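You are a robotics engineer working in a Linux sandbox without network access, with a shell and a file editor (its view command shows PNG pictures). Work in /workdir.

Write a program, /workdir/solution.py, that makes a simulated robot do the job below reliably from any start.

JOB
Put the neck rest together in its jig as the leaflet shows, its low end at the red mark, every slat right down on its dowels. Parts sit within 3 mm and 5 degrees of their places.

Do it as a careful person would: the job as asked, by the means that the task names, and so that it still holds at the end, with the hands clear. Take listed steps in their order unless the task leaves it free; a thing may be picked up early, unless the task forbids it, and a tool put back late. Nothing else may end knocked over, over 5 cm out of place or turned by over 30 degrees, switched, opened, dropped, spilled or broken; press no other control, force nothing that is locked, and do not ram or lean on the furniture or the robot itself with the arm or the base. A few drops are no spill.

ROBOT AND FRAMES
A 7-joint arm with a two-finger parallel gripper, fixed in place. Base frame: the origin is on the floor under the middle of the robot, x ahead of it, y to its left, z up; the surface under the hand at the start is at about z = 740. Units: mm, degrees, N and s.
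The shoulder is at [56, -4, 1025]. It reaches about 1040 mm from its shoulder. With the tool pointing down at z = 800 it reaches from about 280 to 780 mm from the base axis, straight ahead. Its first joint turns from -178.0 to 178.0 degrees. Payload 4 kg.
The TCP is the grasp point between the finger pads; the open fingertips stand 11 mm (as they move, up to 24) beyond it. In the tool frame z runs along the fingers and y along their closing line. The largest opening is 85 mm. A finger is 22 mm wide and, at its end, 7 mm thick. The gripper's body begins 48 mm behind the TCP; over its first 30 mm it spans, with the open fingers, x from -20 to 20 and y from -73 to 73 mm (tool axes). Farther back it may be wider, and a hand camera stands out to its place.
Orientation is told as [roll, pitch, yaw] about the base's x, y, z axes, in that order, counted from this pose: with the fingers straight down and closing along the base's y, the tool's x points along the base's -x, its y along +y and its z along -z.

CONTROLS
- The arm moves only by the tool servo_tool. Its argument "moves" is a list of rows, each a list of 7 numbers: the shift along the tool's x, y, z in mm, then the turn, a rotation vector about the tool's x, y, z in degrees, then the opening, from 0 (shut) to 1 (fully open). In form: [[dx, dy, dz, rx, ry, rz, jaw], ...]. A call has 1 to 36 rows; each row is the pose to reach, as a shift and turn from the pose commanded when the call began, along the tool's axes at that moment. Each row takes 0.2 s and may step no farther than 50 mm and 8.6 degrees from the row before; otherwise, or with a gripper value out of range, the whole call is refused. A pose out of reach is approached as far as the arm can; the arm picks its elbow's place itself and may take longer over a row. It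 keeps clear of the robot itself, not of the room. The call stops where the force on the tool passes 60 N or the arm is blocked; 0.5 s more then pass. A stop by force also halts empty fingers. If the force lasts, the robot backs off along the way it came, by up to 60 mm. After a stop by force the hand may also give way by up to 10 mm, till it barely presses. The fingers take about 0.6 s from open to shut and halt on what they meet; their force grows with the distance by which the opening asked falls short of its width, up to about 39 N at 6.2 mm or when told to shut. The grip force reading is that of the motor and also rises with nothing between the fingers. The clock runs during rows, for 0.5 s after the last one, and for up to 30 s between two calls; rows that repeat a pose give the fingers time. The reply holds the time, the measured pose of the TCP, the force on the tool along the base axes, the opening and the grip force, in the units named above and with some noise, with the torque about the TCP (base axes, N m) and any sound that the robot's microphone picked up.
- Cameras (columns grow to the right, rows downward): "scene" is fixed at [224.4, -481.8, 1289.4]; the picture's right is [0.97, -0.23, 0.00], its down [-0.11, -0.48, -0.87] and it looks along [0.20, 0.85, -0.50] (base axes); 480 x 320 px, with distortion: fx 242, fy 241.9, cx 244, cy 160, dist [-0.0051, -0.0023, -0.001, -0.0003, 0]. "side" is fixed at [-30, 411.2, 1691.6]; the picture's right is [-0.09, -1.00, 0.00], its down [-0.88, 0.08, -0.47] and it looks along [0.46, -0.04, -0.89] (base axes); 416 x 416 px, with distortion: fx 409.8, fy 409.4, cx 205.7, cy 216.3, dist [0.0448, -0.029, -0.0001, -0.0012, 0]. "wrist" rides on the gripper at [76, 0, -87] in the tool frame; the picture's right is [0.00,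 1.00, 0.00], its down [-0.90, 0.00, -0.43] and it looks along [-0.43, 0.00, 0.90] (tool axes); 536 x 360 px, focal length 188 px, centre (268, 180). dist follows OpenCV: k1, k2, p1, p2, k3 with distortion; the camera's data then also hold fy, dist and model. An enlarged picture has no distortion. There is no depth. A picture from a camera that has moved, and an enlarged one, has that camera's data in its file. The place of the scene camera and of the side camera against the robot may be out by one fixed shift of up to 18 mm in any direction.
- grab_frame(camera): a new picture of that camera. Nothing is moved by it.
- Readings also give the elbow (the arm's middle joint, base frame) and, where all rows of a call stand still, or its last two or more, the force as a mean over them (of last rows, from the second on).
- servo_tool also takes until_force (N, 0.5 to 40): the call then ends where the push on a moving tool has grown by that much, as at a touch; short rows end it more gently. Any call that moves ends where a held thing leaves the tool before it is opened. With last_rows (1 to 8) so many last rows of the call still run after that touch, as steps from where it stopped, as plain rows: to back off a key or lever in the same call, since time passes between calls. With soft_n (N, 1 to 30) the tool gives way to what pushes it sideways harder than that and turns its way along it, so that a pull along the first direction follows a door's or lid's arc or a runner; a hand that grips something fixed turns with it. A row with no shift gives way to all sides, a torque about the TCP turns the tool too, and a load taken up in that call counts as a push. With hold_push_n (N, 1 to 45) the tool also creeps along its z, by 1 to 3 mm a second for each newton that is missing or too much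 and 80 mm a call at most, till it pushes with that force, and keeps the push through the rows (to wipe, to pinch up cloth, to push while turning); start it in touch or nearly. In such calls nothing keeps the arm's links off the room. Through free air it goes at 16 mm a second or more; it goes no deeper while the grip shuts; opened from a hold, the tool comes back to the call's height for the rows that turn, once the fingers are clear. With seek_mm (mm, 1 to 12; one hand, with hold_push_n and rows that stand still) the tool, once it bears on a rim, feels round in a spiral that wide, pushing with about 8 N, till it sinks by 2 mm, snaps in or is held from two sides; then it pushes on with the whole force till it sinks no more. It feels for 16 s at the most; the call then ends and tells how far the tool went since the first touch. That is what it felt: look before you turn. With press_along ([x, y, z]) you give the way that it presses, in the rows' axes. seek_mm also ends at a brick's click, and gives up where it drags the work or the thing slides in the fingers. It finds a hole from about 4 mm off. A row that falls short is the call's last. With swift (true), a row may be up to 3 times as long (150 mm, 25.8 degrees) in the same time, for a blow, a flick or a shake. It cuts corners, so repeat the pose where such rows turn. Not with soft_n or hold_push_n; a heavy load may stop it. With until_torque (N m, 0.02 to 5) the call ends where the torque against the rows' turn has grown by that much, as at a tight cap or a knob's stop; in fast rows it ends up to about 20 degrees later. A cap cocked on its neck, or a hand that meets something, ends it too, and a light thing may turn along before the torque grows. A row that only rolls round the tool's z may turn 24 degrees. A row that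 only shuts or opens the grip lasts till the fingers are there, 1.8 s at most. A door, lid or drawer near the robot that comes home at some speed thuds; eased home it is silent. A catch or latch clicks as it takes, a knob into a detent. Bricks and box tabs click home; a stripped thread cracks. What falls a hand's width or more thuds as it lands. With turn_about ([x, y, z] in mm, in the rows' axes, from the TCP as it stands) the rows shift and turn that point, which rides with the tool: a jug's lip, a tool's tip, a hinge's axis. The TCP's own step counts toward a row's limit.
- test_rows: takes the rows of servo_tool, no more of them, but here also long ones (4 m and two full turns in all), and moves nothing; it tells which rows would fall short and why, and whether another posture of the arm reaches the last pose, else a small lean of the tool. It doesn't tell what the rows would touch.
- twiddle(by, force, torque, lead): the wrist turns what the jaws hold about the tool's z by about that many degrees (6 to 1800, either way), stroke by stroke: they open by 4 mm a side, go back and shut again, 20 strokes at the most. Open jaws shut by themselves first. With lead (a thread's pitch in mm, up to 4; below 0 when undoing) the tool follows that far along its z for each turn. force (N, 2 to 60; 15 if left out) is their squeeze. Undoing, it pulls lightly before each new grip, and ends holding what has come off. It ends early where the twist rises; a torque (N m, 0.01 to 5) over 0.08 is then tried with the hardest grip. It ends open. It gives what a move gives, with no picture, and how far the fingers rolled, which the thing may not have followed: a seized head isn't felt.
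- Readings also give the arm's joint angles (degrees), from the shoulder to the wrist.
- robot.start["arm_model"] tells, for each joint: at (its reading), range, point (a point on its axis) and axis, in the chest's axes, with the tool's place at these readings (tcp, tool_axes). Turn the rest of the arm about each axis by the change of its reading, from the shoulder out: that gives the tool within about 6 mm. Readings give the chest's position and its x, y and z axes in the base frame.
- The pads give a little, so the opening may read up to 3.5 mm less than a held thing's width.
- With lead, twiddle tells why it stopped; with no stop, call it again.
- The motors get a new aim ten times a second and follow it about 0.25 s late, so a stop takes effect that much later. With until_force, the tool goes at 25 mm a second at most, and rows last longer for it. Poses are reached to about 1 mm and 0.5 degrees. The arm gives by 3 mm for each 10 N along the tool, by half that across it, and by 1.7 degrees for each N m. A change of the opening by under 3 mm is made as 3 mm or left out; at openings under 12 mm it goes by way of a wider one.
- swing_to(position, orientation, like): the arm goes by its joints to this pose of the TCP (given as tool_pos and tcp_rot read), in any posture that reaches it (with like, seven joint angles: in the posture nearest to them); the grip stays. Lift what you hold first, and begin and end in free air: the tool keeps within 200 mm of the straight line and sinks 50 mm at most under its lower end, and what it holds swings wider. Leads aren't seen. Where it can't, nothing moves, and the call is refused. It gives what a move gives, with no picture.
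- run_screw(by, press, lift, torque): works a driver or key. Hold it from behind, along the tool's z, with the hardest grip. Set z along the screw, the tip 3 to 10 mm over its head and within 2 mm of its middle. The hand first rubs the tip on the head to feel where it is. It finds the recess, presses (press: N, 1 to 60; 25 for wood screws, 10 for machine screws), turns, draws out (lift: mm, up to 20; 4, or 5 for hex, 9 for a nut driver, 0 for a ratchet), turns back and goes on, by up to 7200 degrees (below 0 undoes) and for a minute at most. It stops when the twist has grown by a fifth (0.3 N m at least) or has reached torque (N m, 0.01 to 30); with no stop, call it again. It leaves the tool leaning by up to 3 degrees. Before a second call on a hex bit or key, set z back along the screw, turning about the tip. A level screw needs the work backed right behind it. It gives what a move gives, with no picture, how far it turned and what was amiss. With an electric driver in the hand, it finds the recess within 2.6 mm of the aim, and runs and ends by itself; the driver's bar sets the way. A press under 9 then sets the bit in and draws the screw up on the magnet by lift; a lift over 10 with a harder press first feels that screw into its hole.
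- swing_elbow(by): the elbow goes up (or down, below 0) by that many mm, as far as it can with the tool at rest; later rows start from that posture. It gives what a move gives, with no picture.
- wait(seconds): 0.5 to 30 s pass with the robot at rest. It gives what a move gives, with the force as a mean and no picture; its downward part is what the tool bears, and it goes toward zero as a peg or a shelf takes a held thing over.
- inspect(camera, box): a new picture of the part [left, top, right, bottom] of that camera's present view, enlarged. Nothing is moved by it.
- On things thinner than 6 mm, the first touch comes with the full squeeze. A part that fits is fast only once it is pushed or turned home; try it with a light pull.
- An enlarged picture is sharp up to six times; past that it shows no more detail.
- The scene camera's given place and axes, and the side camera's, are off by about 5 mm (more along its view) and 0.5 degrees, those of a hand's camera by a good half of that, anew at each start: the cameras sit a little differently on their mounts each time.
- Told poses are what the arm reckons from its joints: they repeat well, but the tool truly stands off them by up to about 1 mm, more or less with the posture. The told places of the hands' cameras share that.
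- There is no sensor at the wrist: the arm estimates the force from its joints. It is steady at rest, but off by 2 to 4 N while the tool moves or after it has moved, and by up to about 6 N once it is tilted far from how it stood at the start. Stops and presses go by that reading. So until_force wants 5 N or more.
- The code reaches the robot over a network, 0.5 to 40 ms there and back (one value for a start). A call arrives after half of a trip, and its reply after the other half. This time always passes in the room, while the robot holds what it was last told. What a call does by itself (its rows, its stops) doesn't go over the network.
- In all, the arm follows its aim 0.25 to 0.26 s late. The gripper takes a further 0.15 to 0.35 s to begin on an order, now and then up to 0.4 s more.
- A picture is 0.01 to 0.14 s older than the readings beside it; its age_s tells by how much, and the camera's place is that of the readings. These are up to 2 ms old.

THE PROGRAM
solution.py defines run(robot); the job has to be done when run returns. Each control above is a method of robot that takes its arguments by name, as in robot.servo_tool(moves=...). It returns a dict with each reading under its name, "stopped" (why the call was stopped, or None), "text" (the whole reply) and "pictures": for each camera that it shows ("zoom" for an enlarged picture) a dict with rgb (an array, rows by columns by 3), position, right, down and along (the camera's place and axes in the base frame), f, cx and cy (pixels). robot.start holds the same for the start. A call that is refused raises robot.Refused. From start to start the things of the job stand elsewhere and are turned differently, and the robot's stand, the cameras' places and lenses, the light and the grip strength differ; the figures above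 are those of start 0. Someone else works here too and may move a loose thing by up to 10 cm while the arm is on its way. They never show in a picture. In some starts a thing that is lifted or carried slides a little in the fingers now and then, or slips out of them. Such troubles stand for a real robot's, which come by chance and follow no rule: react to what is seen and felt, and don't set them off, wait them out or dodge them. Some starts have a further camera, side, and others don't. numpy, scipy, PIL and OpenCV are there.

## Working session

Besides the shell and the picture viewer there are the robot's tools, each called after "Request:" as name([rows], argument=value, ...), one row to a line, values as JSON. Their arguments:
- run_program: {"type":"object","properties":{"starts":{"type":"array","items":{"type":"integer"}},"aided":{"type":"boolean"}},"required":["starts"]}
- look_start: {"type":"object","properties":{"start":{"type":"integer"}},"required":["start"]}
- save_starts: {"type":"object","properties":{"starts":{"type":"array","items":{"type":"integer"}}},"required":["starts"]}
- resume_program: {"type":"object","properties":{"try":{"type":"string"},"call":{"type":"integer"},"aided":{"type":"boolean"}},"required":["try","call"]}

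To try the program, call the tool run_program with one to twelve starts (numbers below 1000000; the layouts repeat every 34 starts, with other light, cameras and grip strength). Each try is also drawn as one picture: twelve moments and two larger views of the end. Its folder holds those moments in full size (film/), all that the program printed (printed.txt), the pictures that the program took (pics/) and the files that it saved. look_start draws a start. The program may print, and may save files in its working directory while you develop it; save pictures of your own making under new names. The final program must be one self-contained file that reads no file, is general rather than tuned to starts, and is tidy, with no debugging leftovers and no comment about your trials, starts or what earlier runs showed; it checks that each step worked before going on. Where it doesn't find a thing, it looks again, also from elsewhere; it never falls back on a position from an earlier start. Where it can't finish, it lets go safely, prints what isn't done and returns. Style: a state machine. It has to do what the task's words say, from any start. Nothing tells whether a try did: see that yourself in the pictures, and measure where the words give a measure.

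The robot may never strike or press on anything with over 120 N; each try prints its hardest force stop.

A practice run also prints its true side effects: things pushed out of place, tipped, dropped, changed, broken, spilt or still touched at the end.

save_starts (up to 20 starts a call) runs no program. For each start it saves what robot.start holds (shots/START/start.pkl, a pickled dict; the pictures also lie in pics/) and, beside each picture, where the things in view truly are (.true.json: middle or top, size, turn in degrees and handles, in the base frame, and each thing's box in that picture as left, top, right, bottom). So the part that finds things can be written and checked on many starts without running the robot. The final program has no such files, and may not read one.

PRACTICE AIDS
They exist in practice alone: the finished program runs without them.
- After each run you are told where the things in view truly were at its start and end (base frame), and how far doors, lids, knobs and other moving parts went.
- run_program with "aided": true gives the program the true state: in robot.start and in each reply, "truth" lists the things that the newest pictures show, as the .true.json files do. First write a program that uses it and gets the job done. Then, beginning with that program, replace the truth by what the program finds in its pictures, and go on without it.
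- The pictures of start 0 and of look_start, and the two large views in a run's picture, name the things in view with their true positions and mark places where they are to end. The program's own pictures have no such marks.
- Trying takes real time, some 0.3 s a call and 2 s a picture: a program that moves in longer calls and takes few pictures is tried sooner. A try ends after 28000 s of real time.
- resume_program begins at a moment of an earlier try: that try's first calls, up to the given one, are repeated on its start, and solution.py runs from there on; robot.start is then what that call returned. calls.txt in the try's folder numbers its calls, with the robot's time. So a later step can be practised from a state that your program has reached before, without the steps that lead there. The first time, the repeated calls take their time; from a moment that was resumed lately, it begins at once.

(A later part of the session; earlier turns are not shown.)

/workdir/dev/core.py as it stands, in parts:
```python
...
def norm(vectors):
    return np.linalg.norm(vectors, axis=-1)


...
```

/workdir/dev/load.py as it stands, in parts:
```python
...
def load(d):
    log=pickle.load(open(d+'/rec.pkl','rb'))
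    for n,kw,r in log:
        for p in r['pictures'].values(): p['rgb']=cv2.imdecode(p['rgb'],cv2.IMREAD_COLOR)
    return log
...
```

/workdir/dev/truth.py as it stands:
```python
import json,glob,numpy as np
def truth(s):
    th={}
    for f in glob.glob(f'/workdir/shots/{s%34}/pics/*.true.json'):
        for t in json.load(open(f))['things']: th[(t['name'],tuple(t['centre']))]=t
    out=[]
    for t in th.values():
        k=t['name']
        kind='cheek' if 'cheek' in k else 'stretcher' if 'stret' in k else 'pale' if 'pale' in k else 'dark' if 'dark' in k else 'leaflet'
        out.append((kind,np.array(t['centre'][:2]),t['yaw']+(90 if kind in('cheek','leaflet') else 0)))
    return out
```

```bash
cd /workdir && cat dev/plan_one.py; ls runs | tail -40; cat dev/load.py
```

```text
from load import *
class R: pass
for s in map(int,sys.argv[1:]):
    r=R(); r.start=pickle.load(open(f'/workdir/shots/{s}/start.pkl','rb'))
    arm=Arm(r)
    f=[find_jig(View(p,opening=85 if n=='wrist' else None),752.) for n,p in r.start['pictures'].items()]
    jig=max(filter(None,f),key=lambda f:f[1])[0]
    b=Bench(arm,jig); b.loose=true_parts(s)
    print(s,sorted([(round(apply(inverse(jig),p.pose[:3,3])[1]),round(apply(inverse(jig),p.pose[:3,3])[0]),p.kind,round(wrap(2*(bearing(p.pose[:3,0])-b.facing))/2)) for p in b.loose]))
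    while None in b.placed:
        kind=STEPS[b.step][0]
        plans=[(p,b.plan_grasp(p,b.things(but=p))) for p in b.loose if p.kind==kind]
        print('  ',b.step,[(round(apply(inverse(jig),p.pose[:3,3])[1]),g and round(g.cost,1)) for p,g in plans])
        ok=[p for p in plans if p[1]]
        part=min(ok,key=lambda p:p[1].cost+norm(p[0].middle-jig[:3,3])/100)[0] if ok else plans[0][0]
        part.pose=b.seats()[0]; b.loose.remove(part); b.placed[b.step]=part
010_start48
010_start64
011_start5
012_start5
013_start34
014_start5
015_start10
015_start2
015_start3
015_start4
015_start5
015_start7
016_start10
016_start12
016_start14
016_start2
016_start3
016_start4
016_start5
016_start7
017_start1
017_start26
018_start19
018_start23
019_start19
019_start22
020_start2
020_start22
020_start6
020_start7
021_start2
021_start22
021_start6
021_start7
022_start2
023_start17
023_start2
023_start27
023_start6
023_start7
import sys,pickle,glob,re,numpy as np,cv2
sys.path.insert(0,'/workdir/dev')
from core import *
from truth import truth
np.set_printoptions(precision=2,suppress=True,linewidth=200)
def load(d):
    log=pickle.load(open(d+'/rec.pkl','rb'))
    for n,kw,r in log:
        for p in r['pictures'].values(): p['rgb']=cv2.imdecode(p['rgb'],cv2.IMREAD_COLOR)
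    return log
def pics(log):
    out=[];op=85
    for n,kw,r in log:
        op=r.get('gripper_width',op)
        if n in('inspect','grab_frame'):
            out.append((list(r['pictures'].values())[0],op))
    return out
def calib(d):
    t=open(d+'/debug.txt').read() if glob.glob(d+'/debug.txt') else open(d+'/printed.txt').read()
    m=re.search(r'jig \[(.*?)\] (\S+) \[(.*?)\]',t)
    return level_pose(*map(float,m[1].split()),float(m[2])),nudge(np.array(list(map(float,m[3].split()))))
def true_parts(s):
    return [Part(k,level_pose(*xy,740,yaw)) for k,xy,yaw in truth(s) if k!='leaflet']
def draw(view,items,scale=2,colour=(0,255,0)):
    img=np.clip(np.exp(view.colour)-20,0,255).astype(np.uint8)[...,::-1]
    img=cv2.resize(img,None,fx=scale,fy=scale,interpolation=cv2.INTER_CUBIC)
    for it in items:
        shape,place=it[:2]; c=it[2] if len(it)>2 else colour
        e=Edges(view,shape,place,1)
        for p in e.pixels: cv2.circle(img,tuple(np.round(((p+.5)*scale-.5)*16).astype(int).tolist()),12,c,-1,cv2.LINE_AA,4)
    return img
def case(f):
    d=f.rsplit('/',1)[0]
    if d not in _logs: _logs.clear(); _logs[d]=load(d)
    log=_logs[d]; jig,m=calib(d)
    ids,kind,near,level,known,res=pickle.load(open(f,'rb'))
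    vs=[View(list(log[i][2]['pictures'].values())[0],m,40) for i in ids]
    class R: start=log[0][2]
    arm=Arm(R); b=Bench(arm,jig); known=[Part(*k) for k in known]
    for p in known[1:]:
        k=[i for i,(kk,pl) in enumerate(STEPS) if norm(Part(kk,jig@pl).middle-p.middle)<4]
        if k: b.placed[k[0]]=p
        else: b.loose.append(p)
    T=[t for i in ids for t in log[i][2].get('truth',[])]
    return vs,kind,near,level,known,res,b,T
_logs={}
```

Request:
run_program(starts=[7,17,10,14], aided=true)

```text
start 7: the program ran to its end; ended at 1342 s after 529 calls; force stops 0; side effects: none; picture: runs/024_start7/film.png
truly, at the start (base frame, mm): notched stretcher middle [469.0, 178.0, 754.0], turned -6.0 degrees; notched stretcher middle [457.0, 223.0, 754.0], turned 0.0 degrees; dowelled cheek middle [466.0, 402.0, 793.0], turned -87.0 degrees; dowelled cheek middle [457.0, 468.0, 793.0], turned -86.0 degrees; pale drilled slat middle [452.0, -199.0, 747.0], turned -2.0 degrees; dark drilled slat middle [455.0, -363.0, 747.0], turned -1.0 degrees; pale drilled slat middle [456.0, -262.0, 747.0], turned 1.0 degrees; pale drilled slat middle [470.0, -308.0, 747.0], turned 0.0 degrees; pale drilled slat middle [437.0, 269.0, 747.0], turned -1.0 degrees; dark drilled slat middle [446.0, 344.0, 747.0], turned 3.0 degrees; pale drilled slat middle [503.0, -462.0, 747.0], turned -19.0 degrees
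truly, at the end (base frame, mm): notched stretcher middle [545.0, -1.0, 766.0], turned 90.0 degrees; notched stretcher middle [405.0, 0.0, 766.0], turned -90.0 degrees; dowelled cheek middle [474.0, -100.0, 805.0], turned -90.0 degrees; dowelled cheek middle [475.0, 99.0, 805.0], turned -90.0 degrees; pale drilled slat middle [358.0, 0.0, 793.0], turned 90.0 degrees; dark drilled slat middle [397.0, 0.0, 798.0], turned 90.0 degrees; pale drilled slat middle [590.0, -1.0, 851.0], turned 90.0 degrees; pale drilled slat middle [509.0, -1.0, 835.0], turned 90.0 degrees; pale drilled slat middle [472.0, -1.0, 820.0], turned 90.0 degrees; dark drilled slat middle [549.0, -1.0, 847.0], turned 90.0 degrees; pale drilled slat middle [435.0, 0.0, 807.0], turned 90.0 degrees
In state 'insert': forced drop
In state 'take': a finger came down on something
In state 'take': a finger came down on something
In state 'insert': the part slipped out of the fingers
In state 'insert': forced drop
In state 'insert': forced drop
In state 'insert': forced drop
In state 'insert': forced drop

start 17: the program ran to its end; ended at 1321 s after 561 calls; force stops 0; side effects: none; picture: runs/024_start17/film.png
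truly, at the start (base frame, mm): notched stretcher middle [390.0, 572.0, 754.0], turned -135.0 degrees; notched stretcher middle [391.0, 644.0, 754.0], turned -141.0 degrees; dowelled cheek middle [195.0, 682.0, 793.0], turned -45.0 degrees; dowelled cheek middle [194.0, 796.0, 793.0], turned -62.0 degrees; pale drilled slat middle [582.0, 241.0, 747.0], turned -129.0 degrees; dark drilled slat middle [713.0, 118.0, 747.0], turned 44.0 degrees; pale drilled slat middle [665.0, 241.0, 747.0], turned 45.0 degrees; pale drilled slat middle [699.0, 201.0, 747.0], turned 48.0 degrees; pale drilled slat middle [263.0, 596.0, 747.0], turned 46.0 degrees; dark drilled slat middle [247.0, 661.0, 747.0], turned 49.0 degrees; pale drilled slat middle [854.0, 156.0, 747.0], turned 47.0 degrees
truly, at the end (base frame, mm): notched stretcher middle [527.0, 456.0, 766.0], turned 135.0 degrees; notched stretcher middle [428.0, 357.0, 766.0], turned 135.0 degrees; dowelled cheek middle [549.0, 336.0, 805.0], turned -45.0 degrees; dowelled cheek middle [407.0, 477.0, 805.0], turned -45.0 degrees; pale drilled slat middle [503.0, 431.0, 835.0], turned 135.0 degrees; dark drilled slat middle [531.0, 459.0, 847.0], turned -45.0 degrees; pale drilled slat middle [560.0, 489.0, 851.0], turned 135.0 degrees; pale drilled slat middle [476.0, 405.0, 820.0], turned -45.0 degrees; pale drilled slat middle [396.0, 324.0, 793.0], turned -45.0 degrees; dark drilled slat middle [423.0, 352.0, 798.0], turned -45.0 degrees; pale drilled slat middle [450.0, 379.0, 807.0], turned -45.0 degrees
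In state 'insert': forced drop
In state 'insert': forced drop
In state 'insert': forced drop
In state 'insert': forced drop
In state 'approach': the part is no longer where it was seen
In state 'insert': forced drop
In state 'approach': the part is no longer where it was seen
In state 'take': the fingers did not shut on the part
In state 'carry_aside': the part slipped out of the fingers
In state 'carry_aside': the part slipped out of the fingers
In state 'approach': the part is no longer where it was seen
In state 'approach': the part is no longer where it was seen
In state 'insert': the part slipped out of the fingers

start 10: the program ran to its end; ended at 2265 s after 862 calls; force stops 0; side effects: none; picture: runs/024_start10/film.png
truly, at the start (base frame, mm): notched stretcher middle [419.0, 29.0, 754.0], turned -3.0 degrees; notched stretcher middle [487.0, 78.0, 754.0], turned -3.0 degrees; dowelled cheek middle [470.0, 244.0, 793.0], turned -87.0 degrees; dowelled cheek middle [471.0, 338.0, 793.0], turned -98.0 degrees; pale drilled slat middle [502.0, -326.0, 747.0], turned -167.0 degrees; dark drilled slat middle [510.0, -544.0, 747.0], turned -6.0 degrees; pale drilled slat middle [534.0, -410.0, 747.0], turned 0.0 degrees; pale drilled slat middle [498.0, -457.0, 747.0], turned -1.0 degrees; pale drilled slat middle [474.0, 126.0, 747.0], turned 1.0 degrees; dark drilled slat middle [443.0, 189.0, 747.0], turned -177.0 degrees; pale drilled slat middle [433.0, -618.0, 747.0], turned 2.0 degrees
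truly, at the end (base frame, mm): notched stretcher middle [405.0, -150.0, 766.0], turned -90.0 degrees; notched stretcher middle [545.0, -150.0, 766.0], turned -90.0 degrees; dowelled cheek middle [475.0, -50.0, 805.0], turned -90.0 degrees; dowelled cheek middle [475.0, -250.0, 805.0], turned -90.0 degrees; pale drilled slat middle [435.0, -150.0, 807.0], turned 90.0 degrees; dark drilled slat middle [397.0, -150.0, 798.0], turned 90.0 degrees; pale drilled slat middle [358.0, -150.0, 793.0], turned -90.0 degrees; pale drilled slat middle [472.0, -150.0, 820.0], turned 90.0 degrees; pale drilled slat middle [590.0, -150.0, 851.0], turned -90.0 degrees; dark drilled slat middle [549.0, -150.0, 847.0], turned 90.0 degrees; pale drilled slat middle [509.0, -150.0, 835.0], turned 90.0 degrees
In state 'insert': forced drop
In state 'insert': forced drop
In state 'take': the part slipped out of the fingers
In state 'take': the part slipped out of the fingers
In state 'approach': the part is no longer where it was seen
In state 'approach': the part is no longer where it was seen
In state 'insert': the part slipped out of the fingers
In state 'recover': the part slipped out of the fingers
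In state 'approach': the part is no longer where it was seen
In state 'approach': the part is no longer where it was seen
In state 'insert': forced drop
In state 'insert': forced drop
In state 'insert': forced drop
In state 'press': the part is not right down in its place
In state 'press': the part is not right down in its place
In state 'press': the part is not right down in its place
In state 'press': the part is not right down in its place
In state 'approach': the part is no longer where it was seen

start 14: the program ran to its end; ended at 1384 s after 531 calls; force stops 0; side effects: none; picture: runs/024_start14/film.png
truly, at the start (base frame, mm): notched stretcher middle [420.0, 70.0, 754.0], turned 3.0 degrees; notched stretcher middle [470.0, 129.0, 754.0], turned 0.0 degrees; dowelled cheek middle [477.0, 300.0, 793.0], turned -90.0 degrees; dowelled cheek middle [566.0, 340.0, 793.0], turned -92.0 degrees; pale drilled slat middle [541.0, -296.0, 747.0], turned 0.0 degrees; dark drilled slat middle [484.0, -473.0, 747.0], turned 3.0 degrees; pale drilled slat middle [477.0, -346.0, 747.0], turned -2.0 degrees; pale drilled slat middle [502.0, -412.0, 747.0], turned 176.0 degrees; pale drilled slat middle [523.0, 171.0, 747.0], turned -179.0 degrees; dark drilled slat middle [536.0, 255.0, 747.0], turned -1.0 degrees; pale drilled slat middle [503.0, -553.0, 747.0], turned 11.0 degrees; leaflet middle [826.0, -106.0, 873.0], turned -91.0 degrees
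truly, at the end (base frame, mm): notched stretcher middle [545.0, -100.0, 766.0], turned -90.0 degrees; notched stretcher middle [405.0, -100.0, 766.0], turned -90.0 degrees; dowelled cheek middle [474.0, -200.0, 805.0], turned -90.0 degrees; dowelled cheek middle [474.0, 0.0, 805.0], turned -90.0 degrees; pale drilled slat middle [346.0, -100.0, 792.0], turned -97.0 degrees; dark drilled slat middle [397.0, -100.0, 798.0], turned 90.0 degrees; pale drilled slat middle [435.0, -100.0, 807.0], turned 90.0 degrees; pale drilled slat middle [441.0, -111.0, 825.0], turned -96.0 degrees; pale drilled slat middle [523.0, 170.0, 747.0], turned -179.0 degrees; dark drilled slat middle [537.0, 256.0, 747.0], turned -1.0 degrees; pale drilled slat middle [503.0, -553.0, 747.0], turned 11.0 degrees
In state 'insert': forced drop
In state 'insert': the part slipped out of the fingers
In state 'insert': forced drop
In state 'insert': forced drop
In state 'insert': forced drop
In state 'approach': the part is no longer where it was seen
In state 'search': the arm cannot get there
In state 'search': the arm cannot get there
In state 'approach': the part is no longer where it was seen
In state 'search': the arm cannot get there
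In state 'search': the arm cannot get there
In state 'approach': the part is no longer where it was seen
In state 'search': the arm cannot get there
In state 'search': the arm cannot get there
In state 'approach': the part is no longer where it was seen
In state 'search': the arm cannot get there
In state 'search': the arm cannot get there
In state 'approach': the part is no longer where it was seen
In state 'search': the arm cannot get there
In state 'search': the arm cannot get there
In state 'approach': the part is no longer where it was seen
Not done: part 5 (pale), part 7 (pale), part 8 (pale), part 9 (pale), part 10 (dark), part 11 (pale)
```

```bash
cd /workdir && cat dev/d.sh; dev/d.sh 024_start14 260 | tail -120
```

```text
#!/bin/bash
grep -v -E "confirm|   flat|review|survey|approach|\] down|\] shut|jig0|elbow|rediscover" runs/$1/debug.txt | cut -c1-${2:-190}
[301] HELD pale [ 476.8  -346.38  746.77] 177.95 0.0
[301]    truth pale drilled slat in part [-0.22  0.61  1.23] in tool [ 0.59  0.61 -1.1 ] -2.0 0
[304] in hand [-0.    0.    0.01] 0.67 [ 0.35  0.01  0.36  0.02  0.11 -0.01] 0.68 28.8
[304] HELD pale [426.72 -99.02 834.94] -89.9 15.67
[304]    truth pale drilled slat in part [-0.02  0.29 -0.02] in tool [0.02 0.29 0.02] 90.0 16
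[306] insert False [ 0.3   0.28  7.27  0.24 -0.01 -0.16] [1.5, -2.1, -1.2] [-66.7, 37.3, -43.7, 121.9, 3.0, 24.8, 120.5]
[310] pressed 0.36
[314] in place pale [ 0.   -0.49  0.14  0.   -0.05 -0.19] 0.44
[314] == step 7 pale [ 501.52 -411.81  739.6 ] roll -0.0 hand [ 7.26 -0.   27.75] [-0.31  0.   -0.95] 39.0 2.53 True 0 0
[323] taken [-0.23 -0.02  0.    0.    0.    0.04] 0.76
[323] HELD pale [ 501.75 -411.09  747.18] 176.35 0.47
[323]    truth pale drilled slat in part [-0.3   0.9   0.82] in tool [ 0.54  0.9  -0.68] 177.0 0
[324] route 6.0 2.0 24 28
[326] FORCED DROP 29 29 36.9 [464.84 -99.88 845.36]
[327] route 16.0 0.0 33 38
[334] astray pale [342.96 -99.24 781.88] -96.93 78.8 possible 1.0 [0.14 0.09 0.09 0.08 0.07 0.06]
[334] in place pale [ 0.3  -0.52  0.15 -0.    0.01  0.03] 0.12
[334] astray pale [ 443.04 -110.58  818.3 ] 83.45 -19.88 possible 1.0 [0.39 0.39 0.37 0.36 0.36 0.36]
[334] in place dark [-0.39  1.28  0.23 -0.   -0.06  0.33] 0.37
[334] in place pale [ 1.18 -0.33  0.02  0.   -0.01 -0.2 ] 0.13
[334] astray pale [345.95 -99.38 783.52] 82.76 -6.43 possible 0.0 [0.47 0.47 0.13 0.09 0.08 0.08]
[334] route 12.0 7.0 20 29
[338] astray pale [0.07 0.06 0.06 0.06 0.05 0.05]
[338] route 11.0 3.0 20 29
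[342] astray pale [0.06 0.   0.   0.   0.   0.  ]
[342] route 15.0 15.0 31 31
[346] astray pale [0.07 0.07 0.05 0.05 0.04 0.04]
[346] route 8.0 0.0 24 33
[351] astray pale [0.09 0.08 0.06 0.03 0.02 0.  ]
[351] route 19.0 17.0 34 41
[357] astray pale [522.24 175.14 756.53] 0.86 59.04 possible 1.0 [0.05 0.05 0.04 0.04 0.04 0.03]
[357] == step 4 pale [342.96 -99.24 781.88] roll 78.8 hand [-7.45 26.84  7.5 ] [ 0.31 -0.95 -0.  ] 25.0 16.45 False 90 50
[357] route 8.0 0.0 23 26
[360] route 11.0 9.0 13 16
[364] straightened [-19.6, 11.2, -5.4, 91.0, 0.9, 77.8, -0.7] None
[365] route 25.0 22.0 25 28
[367] straightened [-23.4, 11.5, -10.4, 90.9, 2.2, 77.7, -2.0] None
[368] route 25.0 22.0 25 28
[370] straightened [-22.6, 11.4, -9.1, 91.0, 1.6, 77.7, -1.8] None
[372] route 13.0 1.0 18 23
[374] route 5.0 0.0 17 19
[376] route 24.0 21.0 28 31
[378] straightened [-20.7, 11.4, -6.9, 90.9, 1.3, 77.9, -1.4] None
[379] route 23.0 20.0 23 26
[381] straightened [-19.6, 11.3, -5.6, 91.0, 1.1, 77.9, -1.1] None
[382] route 23.0 20.0 23 26
[384] straightened [-20.9, 11.3, -7.0, 91.0, 1.3, 77.7, -1.3] None
[386] route 9.0 1.0 16 19
[392] in place dark [ 0.5   1.53  0.27 -0.   -0.06  0.37] 0.36
[392] == step 4 pale [344.11 -98.9  782.53] roll 86.14 hand [ 7.45 26.84  7.5 ] [-0.31 -0.95 -0.  ] 25.0 16.74 False 90 50
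[395] route 33.0 28.0 40 43
[398] straightened [-22.2, 11.4, -8.7, 91.1, 1.6, 77.6, -1.4] None
[399] route 25.0 22.0 25 28
[401] straightened [-23.3, 11.6, -9.9, 90.8, 1.7, 77.9, -1.5] None
[402] route 25.0 22.0 25 28
[404] straightened [-23.1, 11.4, -9.9, 91.0, 2.0, 77.6, -1.8] None
[406] route 13.0 1.0 18 23
[408] route 4.0 0.0 17 19
[410] route 24.0 21.0 28 31
[412] straightened [-18.9, 11.2, -4.6, 91.0, 0.9, 77.8, -0.7] None
[413] route 23.0 20.0 23 26
[415] straightened [-20.6, 11.2, -6.6, 91.1, 1.2, 77.7, -1.0] None
[416] route 23.0 20.0 23 26
[418] straightened [-20.0, 11.4, -6.2, 90.8, 1.3, 78.0, -1.3] None
[420] route 9.0 1.0 16 19
[426] in place dark [ 0.35  1.47  0.26 -0.   -0.07  0.41] 0.34
[426] == step 4 pale [346.65 -99.56 784.76] roll 99.97 hand [10.2  27.01  7.5 ] [-0.42 -0.91 -0.  ] 25.0 18.37 False 90 50
[429] route 41.0 35.0 42 45
[432] straightened [-23.3, 11.5, -10.0, 90.9, 1.9, 77.8, -2.0] None
[433] route 25.0 22.0 25 28
[435] straightened [-22.3, 11.5, -9.1, 90.9, 1.9, 77.8, -1.7] None
[436] route 25.0 22.0 25 28
[438] straightened [-22.6, 11.3, -9.0, 91.0, 1.6, 77.7, -1.6] None
[440] route 13.0 1.0 18 23
[442] route 3.0 0.0 17 19
[444] route 24.0 21.0 28 31
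[446] straightened [-20.5, 11.3, -6.6, 91.1, 1.2, 77.6, -1.0] None
[447] route 23.0 20.0 23 26
[449] straightened [-19.8, 11.4, -6.1, 90.9, 1.5, 77.9, -1.3] None
[450] route 23.0 20.0 23 26
[452] straightened [-20.2, 11.3, -6.2, 91.1, 1.2, 77.6, -1.0] None
[454] route 9.0 1.0 16 19
[460] in place dark [ 0.44  1.32  0.23 -0.   -0.05  0.3 ] 0.35
[460] == step 4 pale [346.45 -99.6  784.5 ] roll 99.47 hand [-4.55 26.84  7.5 ] [-0.31 -0.95 -0.  ] 25.0 18.38 False 90 50
[460] route 8.0 0.0 19 21
[463] route 42.0 41.0 42 45
[467] straightened [-23.5, 11.6, -10.2, 90.7, 1.8, 78.0, -1.7] None
[468] route 25.0 22.0 25 28
[470] straightened [-23.7, 11.4, -10.6, 90.9, 2.1, 77.8, -2.0] None
[471] route 25.0 22.0 25 28
[473] straightened [-23.1, 11.5, -10.1, 90.9, 2.2, 77.8, -2.0] None
[475] route 13.0 1.0 18 23
[477] route 4.0 0.0 17 19
[479] route 24.0 21.0 28 31
[481] straightened [-20.2, 11.2, -6.6, 91.2, 1.5, 77.5, -1.2] None
[482] route 23.0 20.0 23 26
[484] straightened [-20.9, 11.3, -7.3, 91.0, 1.6, 77.7, -1.4] None
[485] route 23.0 20.0 23 26
[487] straightened [-21.0, 11.2, -7.3, 91.1, 1.4, 77.7, -1.2] None
[489] route 9.0 1.0 16 19
[495] in place dark [-0.1   1.4   0.25 -0.   -0.04  0.22] 0.34
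[495] == step 4 pale [346.51 -99.76 784.67] roll 99.6 hand [19.45 26.84  7.5 ] [-0.31 -0.95 -0.  ] 25.0 18.46 False 90 50
[495] route 7.0 0.0 19 21
[498] route 42.0 39.0 42 45
[501] straightened [-21.4, 11.2, -7.8, 91.1, 1.5, 77.7, -1.4] None
[502] route 25.0 22.0 25 28
[504] straightened [-23.0, 11.4, -9.7, 91.0, 1.8, 77.7, -1.5] None
[505] route 25.0 22.0 25 28
[507] straightened [-23.2, 11.6, -9.8, 90.7, 1.7, 78.0, -1.7] None
[509] route 13.0 1.0 18 23
[511] route 4.0 0.0 17 19
[513] route 24.0 21.0 28 31
[515] straightened [-20.6, 11.2, -6.9, 91.1, 1.5, 77.7, -1.1] None
[516] route 23.0 20.0 23 26
[518] straightened [-19.9, 11.3, -5.9, 91.1, 1.2, 77.7, -1.1] None
[519] route 23.0 20.0 23 26
[521] straightened [-20.4, 11.3, -6.6, 91.0, 1.3, 77.7, -1.2] None
[523] route 9.0 1.0 16 19
[529] in place dark [ 0.28  1.41  0.25 -0.   -0.05  0.3 ] 0.35
[529] == step 4 pale [346.71 -99.49 784.78] roll 100.6 hand [12.78 26.79  7.5 ] [-0.53 -0.85 -0.  ] 25.0 19.83 False 90 50
```

View /workdir/runs/024_start14/film.png

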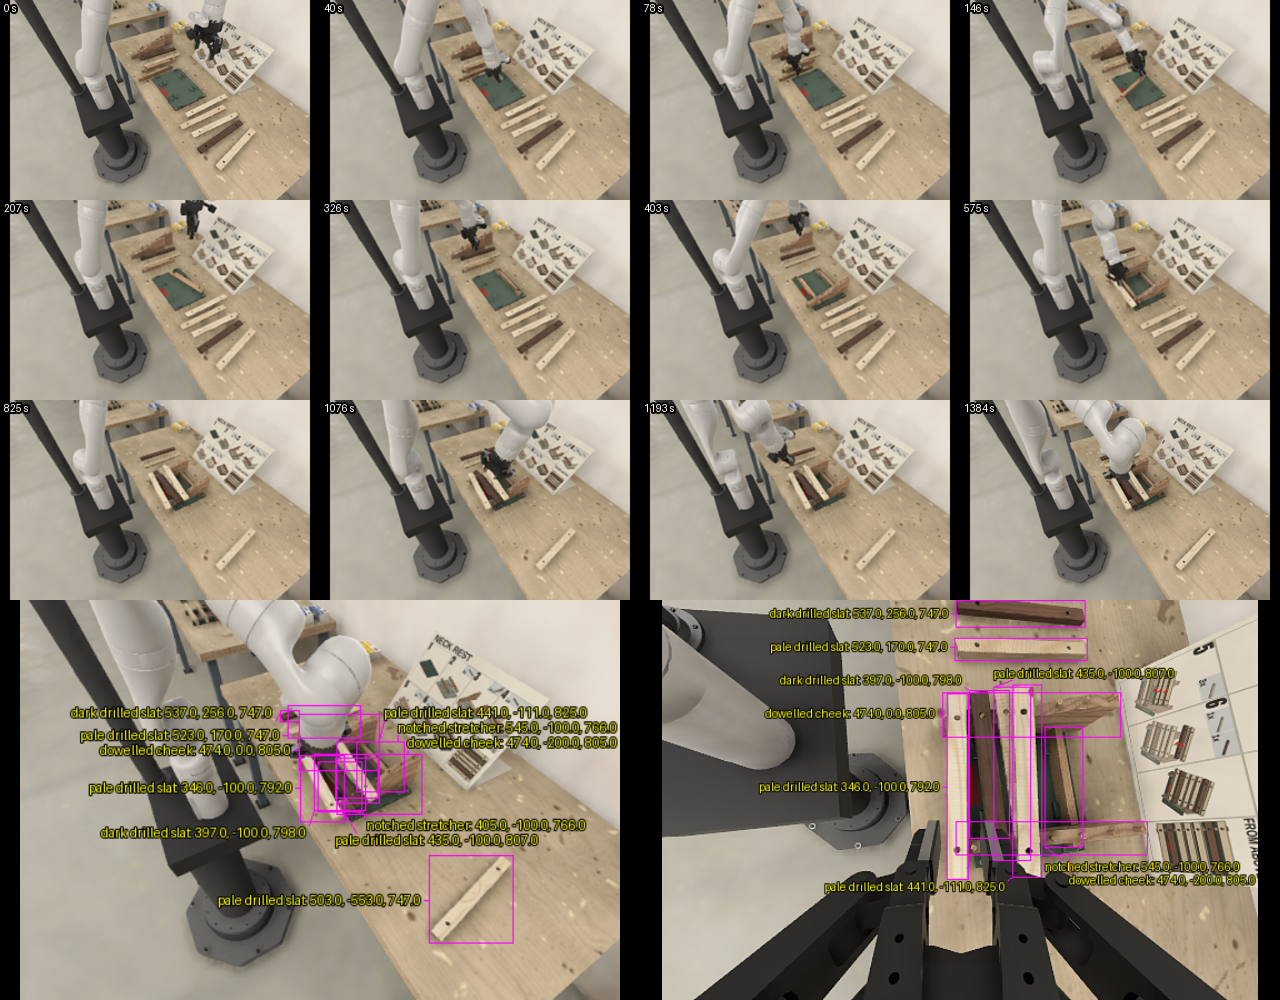

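```bash
cd /workdir && grep -n "" runs/024_start14/debug.txt | sed -n '/step 4/,$p' | grep -v -E "confirm|   flat" | cut -c1-230 | head -120
```

```text
211:[233] == step 4 pale [ 539.58 -295.67  739.6 ] roll -0.0 hand [-7.26  0.   27.75] [ 0.31 -0.   -0.95] 39.0 1.76 True 0 0
212:[235] approach [ 0.31 -0.24 -0.    0.    0.   -0.05] 0.55 [-28.5, 30.4, 18.8, 101.3, -33.7, 41.4, 67.2]
213:[237] approach [-0.56 -0.2   0.    0.    0.    0.01] 0.48 [-30.0, 42.7, 12.6, 99.9, -41.9, 29.8, 72.9]
214:[238] down [ 0.68  0.15 -0.04 -0.02  0.1  -0.24] 40.0
215:[239] shut 28.8 41.8 [ 0.62  0.15 -0.16 -0.02  0.1  -0.24]
216:[240] taken [ 1.09 -0.07  0.   -0.   -0.    0.05] 0.77
217:[240] HELD pale [ 540.12 -296.06  747.33] -0.57 0.0
218:[240]    truth pale drilled slat in part [0.88 0.07 0.67] in tool [ 1.05 -0.07 -0.36] 0.0 0
219:[241] route 13.0 6.0 19 27
220:[243] in hand [ 0.   -0.01 -0.22] 0.63 [-0.19  0.06  0.3  -0.01  0.21 -0.01] 0.64 28.8
221:[243] HELD pale [357.18 -98.53 823.19] -90.09 3.47
222:[243]    truth pale drilled slat in part [ 0.47 -0.19 -0.18] in tool [0.39 0.19 0.32] -90.0 4
223:[245] insert False [-0.31  0.06  8.22  0.37  0.3  -0.01] [2.5, -1.0, 2.9] [45.1, 35.0, 62.5, 138.4, -42.8, 20.6, -40.2]
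224:[249] pressed 0.14
225:[251] elbow [50.5, 33.2, 70.0, 137.8, -37.3, 24.9, -42.9] [23.9, 20.6, 29.4, 136.9, 21.8, 20.7, -106.5]
226:[251] route 3.0 1.0 7 11
227:[253] in place pale [-0.75 -0.12  0.01  0.    0.01  0.13] 0.34
228:[253] == step 5 dark [ 484.11 -472.73  739.6 ] roll 0.0 hand [-7.26  0.   27.75] [ 0.31 -0.   -0.95] 39.0 2.6 True 0 0
229:[255] approach [-0.77  0.1  -0.    0.    0.    0.02] 0.62 [-73.0, 44.6, -24.9, 76.5, 2.1, 51.9, 57.9]
230:[257] approach [-0.31 -0.19 -0.    0.    0.    0.03] 0.5 [-67.8, 54.4, -22.3, 76.2, 3.9, 42.3, 56.4]
231:[258] down [ 0.16 -0.24 -0.1   0.04 -0.1   0.18] 40.0
232:[259] shut 29.1 42.3 [ 0.28 -0.24 -0.17  0.04 -0.1   0.18]
233:[260] taken [ 0.91  0.06 -0.    0.    0.   -0.06] 0.7
234:[260] HELD dark [ 484.07 -472.36  747.06] 2.95 0.0
235:[260]    truth dark drilled slat in part [-0.1  -0.64  0.94] in tool [ 0.2   0.63 -0.93] 3.0 0
236:[261] route 7.0 2.0 22 25
237:[263] FORCED DROP 12 12 38.1 [ 472.58 -295.15  824.47]
238:[263] TROUBLE insert forced drop time: 597.1 | tool_pos: [465.6, -291.7, 852.6] | tcp_rot: [-4.6, 16.5, 134.8] | contact_force: [0.2, -1.6, 3.4] | mean force: [0.24, -1.62, 3.4] | moment: [0.19, 0.07, 0.1] | gripper_width: 38.
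239:[268] elbow [23.3, 23.0, 35.3, 90.7, 13.9, 69.4, -84.9] [13.0, 21.4, 20.0, 90.2, 20.0, 71.1, -90.7]
241:[272] review dark [ 472.33 -295.67  831.95] False
243:[272] astray dark [ 462.1  -326.52  754.13] -36.88 0.08 possible 1.0 [0.48 0.47 0.46 0.43 0.43 0.43]
244:[272] rediscover dark [(array([ 461.57, -326.13,  761.6 ]), 0.07757066628939878, (0.6268174950552838, 0.6684124310439449))]
247:[272] review pale [ 476.11 -345.71  747.1 ] [-0.72  0.43 -0.    0.   -0.    0.13]
250:[272] review pale [ 501.87 -411.96  747.1 ] [ 0.36 -0.13  0.   -0.    0.   -0.05]
251:[272] survey [('pale', [48.0, 270.0, -12.0]), ('dark', [61.0, 356.0, -12.0]), ('pale', [2.0, -246.0, -12.0]), ('pale', [27.0, -312.0, -12.0]), ('pale', [29.0, -453.0, -12.0]), ('dark', [-12.0, -227.0, 3.0])] []
252:[272] == step 5 dark [ 462.1  -326.52  754.13] roll 0.08 hand [-4.08  0.   30.55] [ 0.17 -0.   -0.98] 39.0 5.99 True 0 0
253:[274] approach [ 0.12 -0.7  -0.01  0.02  0.    0.21] 0.46 [-27.2, 22.5, 17.2, 109.2, -14.0, 34.8, 16.0]
254:[276] approach [-0.12  0.41  0.01 -0.02 -0.   -0.23] 0.57 [-33.1, 36.5, 10.1, 108.7, -20.3, 21.6, 21.7]
255:[278] down [-0.47 -0.53 -0.32 -0.25 -0.11  0.28] 40.0
256:[279] shut 29.4 42.0 [ 0.31  0.05 -1.05 -0.38 -0.11 -0.01]
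257:[280] taken [ 0.55 -0.32 -0.05 -0.01 -0.   -0.07] 0.54
258:[280] HELD dark [ 461.8  -326.54  761.78] -37.0 5.0
259:[280]    truth dark drilled slat in part [ 0.45 -0.25  0.18] in tool [ 0.48  0.25 -0.1 ] -37.0 9
260:[284] in hand [-0.   -0.71  0.03] 0.54 [ 0.36 -0.29 -1.71 -0.03 -0.88 -0.31] 0.57 29.4
261:[284] HELD dark [391.47 -99.36 826.52] 89.79 9.98
262:[284]    truth dark drilled slat in part [ 0.36 -0.6   0.38] in tool [ 0.42  0.61 -0.31] 89.0 16
263:[286] insert False [-0.22 -0.23  8.07  0.11 -0.34  0.17] [0.5, -1.9, 4.7] [-53.6, 28.6, -31.1, 126.9, 1.7, 23.6, 115.9]
264:[290] pressed 0.49
265:[293] in place dark [-0.31 -0.41 -0.07  0.    0.06 -0.35] 0.3
266:[293] == step 6 pale [ 476.82 -346.17  739.6 ] roll 0.0 hand [ 7.26 -0.   27.75] [-0.31  0.   -0.95] 39.0 2.49 True 0 0
267:[295] approach [ 0.97  0.18 -0.    0.   -0.    0.03] 0.38 [-57.7, 29.4, -9.2, 102.3, -14.2, 37.7, 58.6]
268:[297] approach [-0.11 -0.14  0.    0.    0.   -0.07] 0.48 [-54.4, 41.9, -10.1, 102.0, -14.6, 24.6, 58.4]
269:[299] down [-0.5   0.39  0.31  0.04  0.   -0.12] 40.0
270:[300] shut 28.8 42.0 [-0.53  0.39  0.09  0.04 -0.1  -0.12]
271:[301] taken [-1.1   0.24  0.    0.    0.    0.04] 0.75
272:[301] HELD pale [ 476.8  -346.38  746.77] 177.95 0.0
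273:[301]    truth pale drilled slat in part [-0.22  0.61  1.23] in tool [ 0.59  0.61 -1.1 ] -2.0 0
274:[304] in hand [-0.    0.    0.01] 0.67 [ 0.35  0.01  0.36  0.02  0.11 -0.01] 0.68 28.8
275:[304] HELD pale [426.72 -99.02 834.94] -89.9 15.67
276:[304]    truth pale drilled slat in part [-0.02  0.29 -0.02] in tool [0.02 0.29 0.02] 90.0 16
277:[306] insert False [ 0.3   0.28  7.27  0.24 -0.01 -0.16] [1.5, -2.1, -1.2] [-66.7, 37.3, -43.7, 121.9, 3.0, 24.8, 120.5]
278:[310] pressed 0.36
279:[312] elbow [-69.7, 34.4, -46.7, 121.7, 1.9, 28.3, 120.6] [-50.4, 27.1, -18.8, 122.3, -29.5, 32.4, 151.6]
280:[314] in place pale [ 0.   -0.49  0.14  0.   -0.05 -0.19] 0.44
281:[314] == step 7 pale [ 501.52 -411.81  739.6 ] roll -0.0 hand [ 7.26 -0.   27.75] [-0.31  0.   -0.95] 39.0 2.53 True 0 0
282:[316] approach [ 0.83  0.39 -0.   -0.   -0.    0.11] 0.45 [-46.3, 35.8, 11.9, 90.0, -29.4, 47.1, 70.6]
283:[318] approach [-0.79 -0.56  0.   -0.    0.   -0.09] 0.73 [-45.4, 47.1, 8.1, 88.6, -32.4, 36.4, 71.8]
284:[321] down [-0.18 -0.36 -0.32 -0.15  0.   -0.15] 40.0
285:[322] shut 28.8 41.7 [ 0.01 -0.36 -0.57 -0.15  0.   -0.15]
286:[323] taken [-0.23 -0.02  0.    0.    0.    0.04] 0.76
287:[323] HELD pale [ 501.75 -411.09  747.18] 176.35 0.47
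288:[323]    truth pale drilled slat in part [-0.3   0.9   0.82] in tool [ 0.54  0.9  -0.68] 177.0 0
289:[324] route 6.0 2.0 24 28
290:[326] FORCED DROP 29 29 36.9 [464.84 -99.88 845.36]
291:[326] TROUBLE insert forced drop time: 725.2 | tool_pos: [454.5, -107.6, 871.6] | tcp_rot: [23.1, 16.8, -83.0] | contact_force: [-0.3, -2.2, 0.3] | mean force: [-0.27, -2.17, 0.22] | moment: [0.11, -0.24, 0.23] | gripper_width
292:[327] route 16.0 0.0 33 38
294:[334] review pale [462.04 -99.89 852.32] False
296:[334] astray pale [342.96 -99.24 781.88] -96.93 78.8 possible 1.0 [0.14 0.09 0.09 0.08 0.07 0.06]
297:[334] rediscover pale [(array([335.66, -98.37, 783.34]), 78.80022937782435, (0.5347295158702993, 0.4364857530271729))]
298:[334] in place pale [ 0.3  -0.52  0.15 -0.    0.01  0.03] 0.12
300:[334] astray pale [ 443.04 -110.58  818.3 ] 83.45 -19.88 possible 1.0 [0.39 0.39 0.37 0.36 0.36 0.36]
301:[334] rediscover pale [(array([ 440.47, -110.59,  825.34]), -19.879178840877227, (0.6662346249749928, 0.5595178269070894))]
302:[334] in place dark [-0.39  1.28  0.23 -0.   -0.06  0.33] 0.37
303:[334] in place pale [ 1.18 -0.33  0.02  0.   -0.01 -0.2 ] 0.13
305:[334] astray pale [345.95 -99.38 783.52] 82.76 -6.43 possible 0.0 [0.47 0.47 0.13 0.09 0.08 0.08]
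306:[334] rediscover pale []
307:[334] route 12.0 7.0 20 29
309:[338] astray pale [0.07 0.06 0.06 0.06 0.05 0.05]
310:[338] rediscover pale []
311:[338] route 11.0 3.0 20 29
313:[342] astray pale [0.06 0.   0.   0.   0.   0.  ]
314:[342] rediscover pale []
315:[342] route 15.0 15.0 31 31
317:[346] astray pale [0.07 0.07 0.05 0.05 0.04 0.04]
318:[346] rediscover pale []
319:[346] route 8.0 0.0 24 33
321:[351] astray pale [0.09 0.08 0.06 0.03 0.02 0.  ]
322:[351] rediscover pale []
323:[351] route 19.0 17.0 34 41
324:[355] elbow [42.4, 35.0, -58.0, 55.4, 44.9, 101.5, -85.0] [53.3, 28.5, -29.0, 55.9, 27.9, 94.9, -75.8]
326:[357] astray pale [522.24 175.14 756.53] 0.86 59.04 possible 1.0 [0.05 0.05 0.04 0.04 0.04 0.03]
327:[357] rediscover pale [(array([522.33, 168.71, 760.39]), 59.04320753172802, (0.48971484900750994, 0.5136277704232571))]
328:[357] survey [('pale', [48.0, 270.0, -12.0]), ('dark', [61.0, 356.0, -12.0]), ('pale', [29.0, -453.0, -12.0]), ('pale', [-132.0, 0.0, 30.0]), ('pale', [-32.0, -11.0, 67.0]), ('pale', [47.0, 275.0, 5.0])] []
329:[357] == step 4 pale [342.96 -99.24 781.88] roll 78.8 hand [-7.45 26.84  7.5 ] [ 0.31 -0.95 -0.  ] 25.0 16.45 False 90 50
330:[357] route 8.0 0.0 23 26
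331:[359] approach [-0.07 -0.05  0.23 -0.    0.01  0.  ] 0.08 [6.3, 18.9, 2.8, 110.9, 15.7, 65.0, -107.1]
332:[359] TROUBLE approach the part is no longer where it was seen time: 886.9 | tool_pos: [369.9, -56.4, 931.7] | tcp_rot: [11.6, 17.0, 86.7] | contact_force: [1.0, -1.1, 1.5] | mean force: [0.78, -0.93, 1.3] | moment: [0.36, 0.0
333:[360] route 11.0 9.0 13 16
334:[361] fell short time: 893.6 | tool_pos: [210.6, 53.1, 936.3] | tcp_rot: [-21.4, 40.8, 97.3] | contact_force: [-1.7, -1.1, 1.9] | moment: [0.48, -0.15, 0.07] | gripper_width: 40.0 | grasp_force: 0.1 | joint angles: [115.3, 13.
335:[364] straightened [-19.6, 11.2, -5.4, 91.0, 0.9, 77.8, -0.7] None
336:[365] elbow [-19.6, 11.2, -5.4, 91.0, 0.9, 77.8, -0.7] [-19.6, 11.2, -5.4, 91.1, 0.9, 77.8, -0.7]
337:[365] route 25.0 22.0 25 28
338:[366] fell short time: 911.2 | tool_pos: [293.2, 2.0, 986.1] | tcp_rot: [-17.5, 28.3, 128.7] | contact_force: [-1.9, -4.0, 3.3] | moment: [0.53, -0.01, 0.39] | gripper_width: 40.0 | grasp_force: 0.2 | joint angles: [-21.2, -31
339:[367] straightened [-23.4, 11.5, -10.4, 90.9, 2.2, 77.7, -2.0] None
340:[368] elbow [-23.4, 11.5, -10.4, 90.9, 2.2, 77.7, -2.0] [-23.4, 11.4, -10.4, 91.0, 2.2, 77.6, -2.1]
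341:[368] route 25.0 22.0 25 28
342:[369] fell short time: 920.1 | tool_pos: [292.5, 2.7, 986.2] | tcp_rot: [-17.2, 28.4, 128.7] | contact_force: [-0.5, -1.8, 1.9] | moment: [0.23, 0.03, 0.1] | gripper_width: 40.0 | grasp_force: 0.1 | joint angles: [-21.3, -31.6
343:[370] straightened [-22.6, 11.4, -9.1, 91.0, 1.6, 77.7, -1.8] None
344:[371] elbow [-22.6, 11.4, -9.1, 91.0, 1.6, 77.7, -1.8] [-22.6, 11.3, -9.1, 91.1, 1.6, 77.6, -1.8]
345:[371] TROUBLE search the arm cannot get there time: 924.1 | tool_pos: [434.7, -99.4, 1061.6] | tcp_rot: [-0.2, 0.1, 164.9] | contact_force: [0.6, -0.8, -2.7] | moment: [0.06, 0.14, 0.06] | gripper_width: 40.0 | grasp_force: 0.
```

```bash
cd /workdir && cat > dev/track.py <<'P'
from load import *
d=sys.argv[1]; c=np.array(list(map(float,sys.argv[2].split(',')))); a,b=int(sys.argv[3]),int(sys.argv[4])
log=pickle.load(open(d+'/rec.pkl','rb'))
for i,(n,kw,r) in enumerate(log):
    if a<=i<=b:
        ts=[(t['name'][:5],t['centre'],t['yaw'],t['tilt']) for t in r.get('truth',[]) if 'centre' in t and norm(np.array(t['centre'])-c)<25]
        print(i+1,n,r.get('time'),r.get('tool_pos'),r.get('contact_force'),ts if n in('inspect','grab_frame') else '')
P
python3 dev/track.py runs/024_start14 352,-100,793 250 334 | cut -c1-220
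```

```text
251 swing_elbow 575.0 [354.1, -91.2, 842.0] [1.8, -1.2, 0.0] 
252 servo_tool 578.6 [410.2, -29.1, 986.0] [1.6, -0.4, 3.2] 
253 inspect None None None [('pale ', [359.0, -99.0, 793.0], -90.0, 5)]
254 servo_tool 584.5 [438.2, -474.9, 891.4] [1.4, -2.7, 1.6] 
255 inspect None None None [('pale ', [359.0, -99.0, 793.0], -90.0, 5)]
256 servo_tool 587.2 [475.8, -472.7, 793.6] [0.0, -2.7, 2.2] 
257 inspect None None None [('pale ', [359.0, -99.0, 793.0], -90.0, 5)]
258 servo_tool 589.4 [475.9, -473.0, 767.5] [-0.5, -1.4, 3.2] 
259 servo_tool 591.1 [476.0, -473.0, 767.6] [-0.1, -2.0, 3.1] 
260 inspect None None None [('pale ', [359.0, -99.0, 793.0], -90.0, 5)]
261 servo_tool 592.5 [475.0, -473.7, 783.3] [-0.6, -3.4, 1.1] 
262 servo_tool 595.8 [465.6, -291.4, 852.9] [0.2, -1.6, 3.3] 
263 servo_tool 597.1 [465.6, -291.7, 852.6] [0.2, -1.6, 3.4] 
264 servo_tool 598.9 [465.6, -291.7, 852.7] [0.2, -1.6, 3.4] 
265 servo_tool 600.2 [463.2, -294.0, 892.9] [0.8, -2.6, 1.0] 
266 servo_tool 603.9 [489.1, -142.3, 1027.8] [0.7, -3.3, 2.0] 
267 inspect None None None [('pale ', [358.0, -99.0, 793.0], -90.0, 5)]
268 swing_elbow 605.3 [489.4, -142.3, 1027.9] [0.4, -2.0, 0.3] 
269 servo_tool 609.9 [455.0, -283.8, 1068.4] [2.2, -0.6, 0.1] 
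270 inspect None None None [('pale ', [358.0, -99.0, 793.0], -90.0, 5)]
271 servo_tool 614.5 [334.1, -361.3, 1029.1] [0.6, -2.0, 1.7] 
272 inspect None None None [('pale ', [358.0, -99.0, 793.0], -90.0, 5)]
273 servo_tool 632.2 [429.6, -302.8, 909.5] [0.3, -1.0, 1.5] 
274 inspect None None None [('pale ', [358.0, -99.0, 793.0], -90.0, 5)]
275 servo_tool 634.9 [455.5, -322.6, 807.4] [1.3, -0.6, 1.2] 
276 inspect None None None [('pale ', [358.0, -99.0, 793.0], -90.0, 5)]
277 servo_tool 636.1 [456.7, -323.2, 806.6] [-1.3, -2.1, 2.3] 
278 servo_tool 638.0 [456.4, -322.0, 784.4] [0.7, -1.0, 1.0] 
279 servo_tool 639.8 [456.5, -322.8, 785.3] [-1.4, -2.2, 2.3] 
280 inspect None None None [('pale ', [358.0, -99.0, 793.0], -90.0, 5)]
281 servo_tool 641.2 [457.2, -322.7, 800.4] [-0.3, -1.6, 0.8] 
282 servo_tool 646.3 [404.3, -158.4, 870.1] [-1.0, -1.0, -0.4] 
283 servo_tool 649.3 [387.5, -103.7, 850.2] [1.7, -1.2, 1.7] 
284 inspect None None None [('pale ', [346.0, -100.0, 792.0], -97.0, 5)]
285 servo_tool 650.5 [389.0, -104.1, 841.6] [2.0, -3.3, 0.9] 
286 servo_tool 652.4 [391.9, -104.3, 828.9] [0.5, -1.9, 4.7] 
287 servo_tool 654.1 [392.1, -104.6, 828.0] [-1.0, -1.7, 2.0] 
288 servo_tool 655.5 [388.6, -104.1, 847.8] [1.1, -0.9, 0.0] 
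289 servo_tool 657.2 [388.6, -104.1, 847.8] [1.1, -0.8, 0.1] 
290 servo_tool 659.9 [391.7, -104.0, 830.7] [0.5, -1.2, 1.9] 
291 servo_tool 661.3 [389.0, -104.1, 846.6] [0.5, 0.7, -0.4] 
292 servo_tool 664.2 [399.2, -186.6, 990.3] [1.1, -1.2, 0.0] 
293 inspect None None None [('pale ', [347.0, -99.0, 792.0], -97.0, 5)]
294 servo_tool 669.7 [429.4, -344.4, 890.6] [-0.9, -0.3, -0.2] 
295 inspect None None None [('pale ', [347.0, -99.0, 792.0], -97.0, 5)]
296 servo_tool 672.4 [468.6, -346.0, 794.4] [0.5, -2.8, 1.0] 
297 inspect None None None [('pale ', [347.0, -99.0, 792.0], -97.0, 5)]
298 servo_tool 673.6 [468.8, -346.3, 793.1] [-0.1, -2.8, 0.2] 
299 servo_tool 675.8 [468.3, -346.3, 766.9] [0.5, -2.3, 1.6] 
300 servo_tool 677.5 [468.2, -346.3, 767.1] [-2.1, -0.2, 3.1] 
301 inspect None None None [('pale ', [347.0, -99.0, 792.0], -97.0, 5)]
302 servo_tool 678.9 [468.3, -346.2, 782.8] [-1.5, -0.5, -1.9] 
303 servo_tool 684.9 [421.5, -107.6, 854.6] [0.8, -2.3, 0.4] 
304 inspect None None None [('pale ', [347.0, -99.0, 792.0], -97.0, 5)]
305 servo_tool 686.1 [423.9, -108.4, 845.9] [0.6, -2.1, 0.2] 
306 servo_tool 688.0 [427.9, -108.6, 832.7] [1.5, -2.1, -1.2] 
307 servo_tool 689.5 [427.9, -108.6, 832.7] [0.0, -3.4, -0.4] 
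308 servo_tool 690.9 [422.2, -108.1, 851.9] [0.4, -3.0, -1.9] 
309 servo_tool 692.8 [422.2, -108.1, 851.9] [0.4, -3.0, -1.9] 
310 servo_tool 695.2 [425.3, -108.8, 839.0] [1.6, -0.8, 1.6] 
311 servo_tool 696.6 [421.6, -108.5, 854.5] [0.3, -1.0, -0.5] 
312 swing_elbow 698.6 [421.7, -108.4, 854.3] [2.0, 0.3, -0.8] 
313 servo_tool 701.5 [443.8, -187.0, 1000.3] [1.6, 0.2, 1.5] 
314 inspect None None None [('pale ', [346.0, -100.0, 792.0], -97.0, 5)]
315 servo_tool 707.0 [453.7, -409.1, 890.8] [-0.5, -2.4, 1.1] 
316 inspect None None None [('pale ', [346.0, -100.0, 792.0], -97.0, 5)]
317 servo_tool 709.7 [493.1, -412.1, 792.5] [-0.1, -2.1, 2.6] 
318 inspect None None None [('pale ', [346.0, -100.0, 792.0], -97.0, 5)]
319 servo_tool 710.9 [494.6, -411.5, 794.0] [-0.8, -1.2, 1.2] 
320 servo_tool 712.0 [493.9, -410.7, 793.3] [-0.4, -4.1, 1.9] 
321 servo_tool 714.2 [494.0, -410.8, 767.6] [0.6, -0.9, 1.5] 
322 servo_tool 715.9 [494.1, -410.8, 767.9] [1.8, -3.7, -0.1] 
323 inspect None None None [('pale ', [346.0, -100.0, 792.0], -97.0, 5)]
324 servo_tool 717.3 [493.9, -411.2, 783.1] [-0.6, -3.5, 0.7] 
325 servo_tool 723.9 [454.4, -107.4, 871.5] [-0.4, -2.1, 0.2] 
326 servo_tool 725.2 [454.5, -107.6, 871.6] [-0.3, -2.2, 0.3] 
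327 servo_tool 726.5 [439.9, -107.2, 908.9] [-0.4, -2.0, 0.1] 
328 servo_tool 731.9 [530.5, -26.7, 992.8] [-1.2, -1.8, 2.2] 
329 servo_tool 736.4 [477.8, 33.3, 1038.1] [1.9, 1.1, -0.2] 
330 inspect None None None [('pale ', [346.0, -100.0, 792.0], -97.0, 5)]
331 servo_tool 741.0 [484.1, -104.7, 1069.3] [2.1, 0.2, 0.5] 
332 inspect None None None [('pale ', [346.0, -100.0, 792.0], -97.0, 5)]
333 servo_tool 745.6 [413.8, -226.0, 1038.3] [3.0, -1.1, 0.6] 
334 inspect None None None [('pale ', [346.0, -100.0, 792.0], -97.0, 5)]
335 servo_tool 782.8 [425.9, 346.7, 1149.9] [0.8, -0.2, 1.8] 
```

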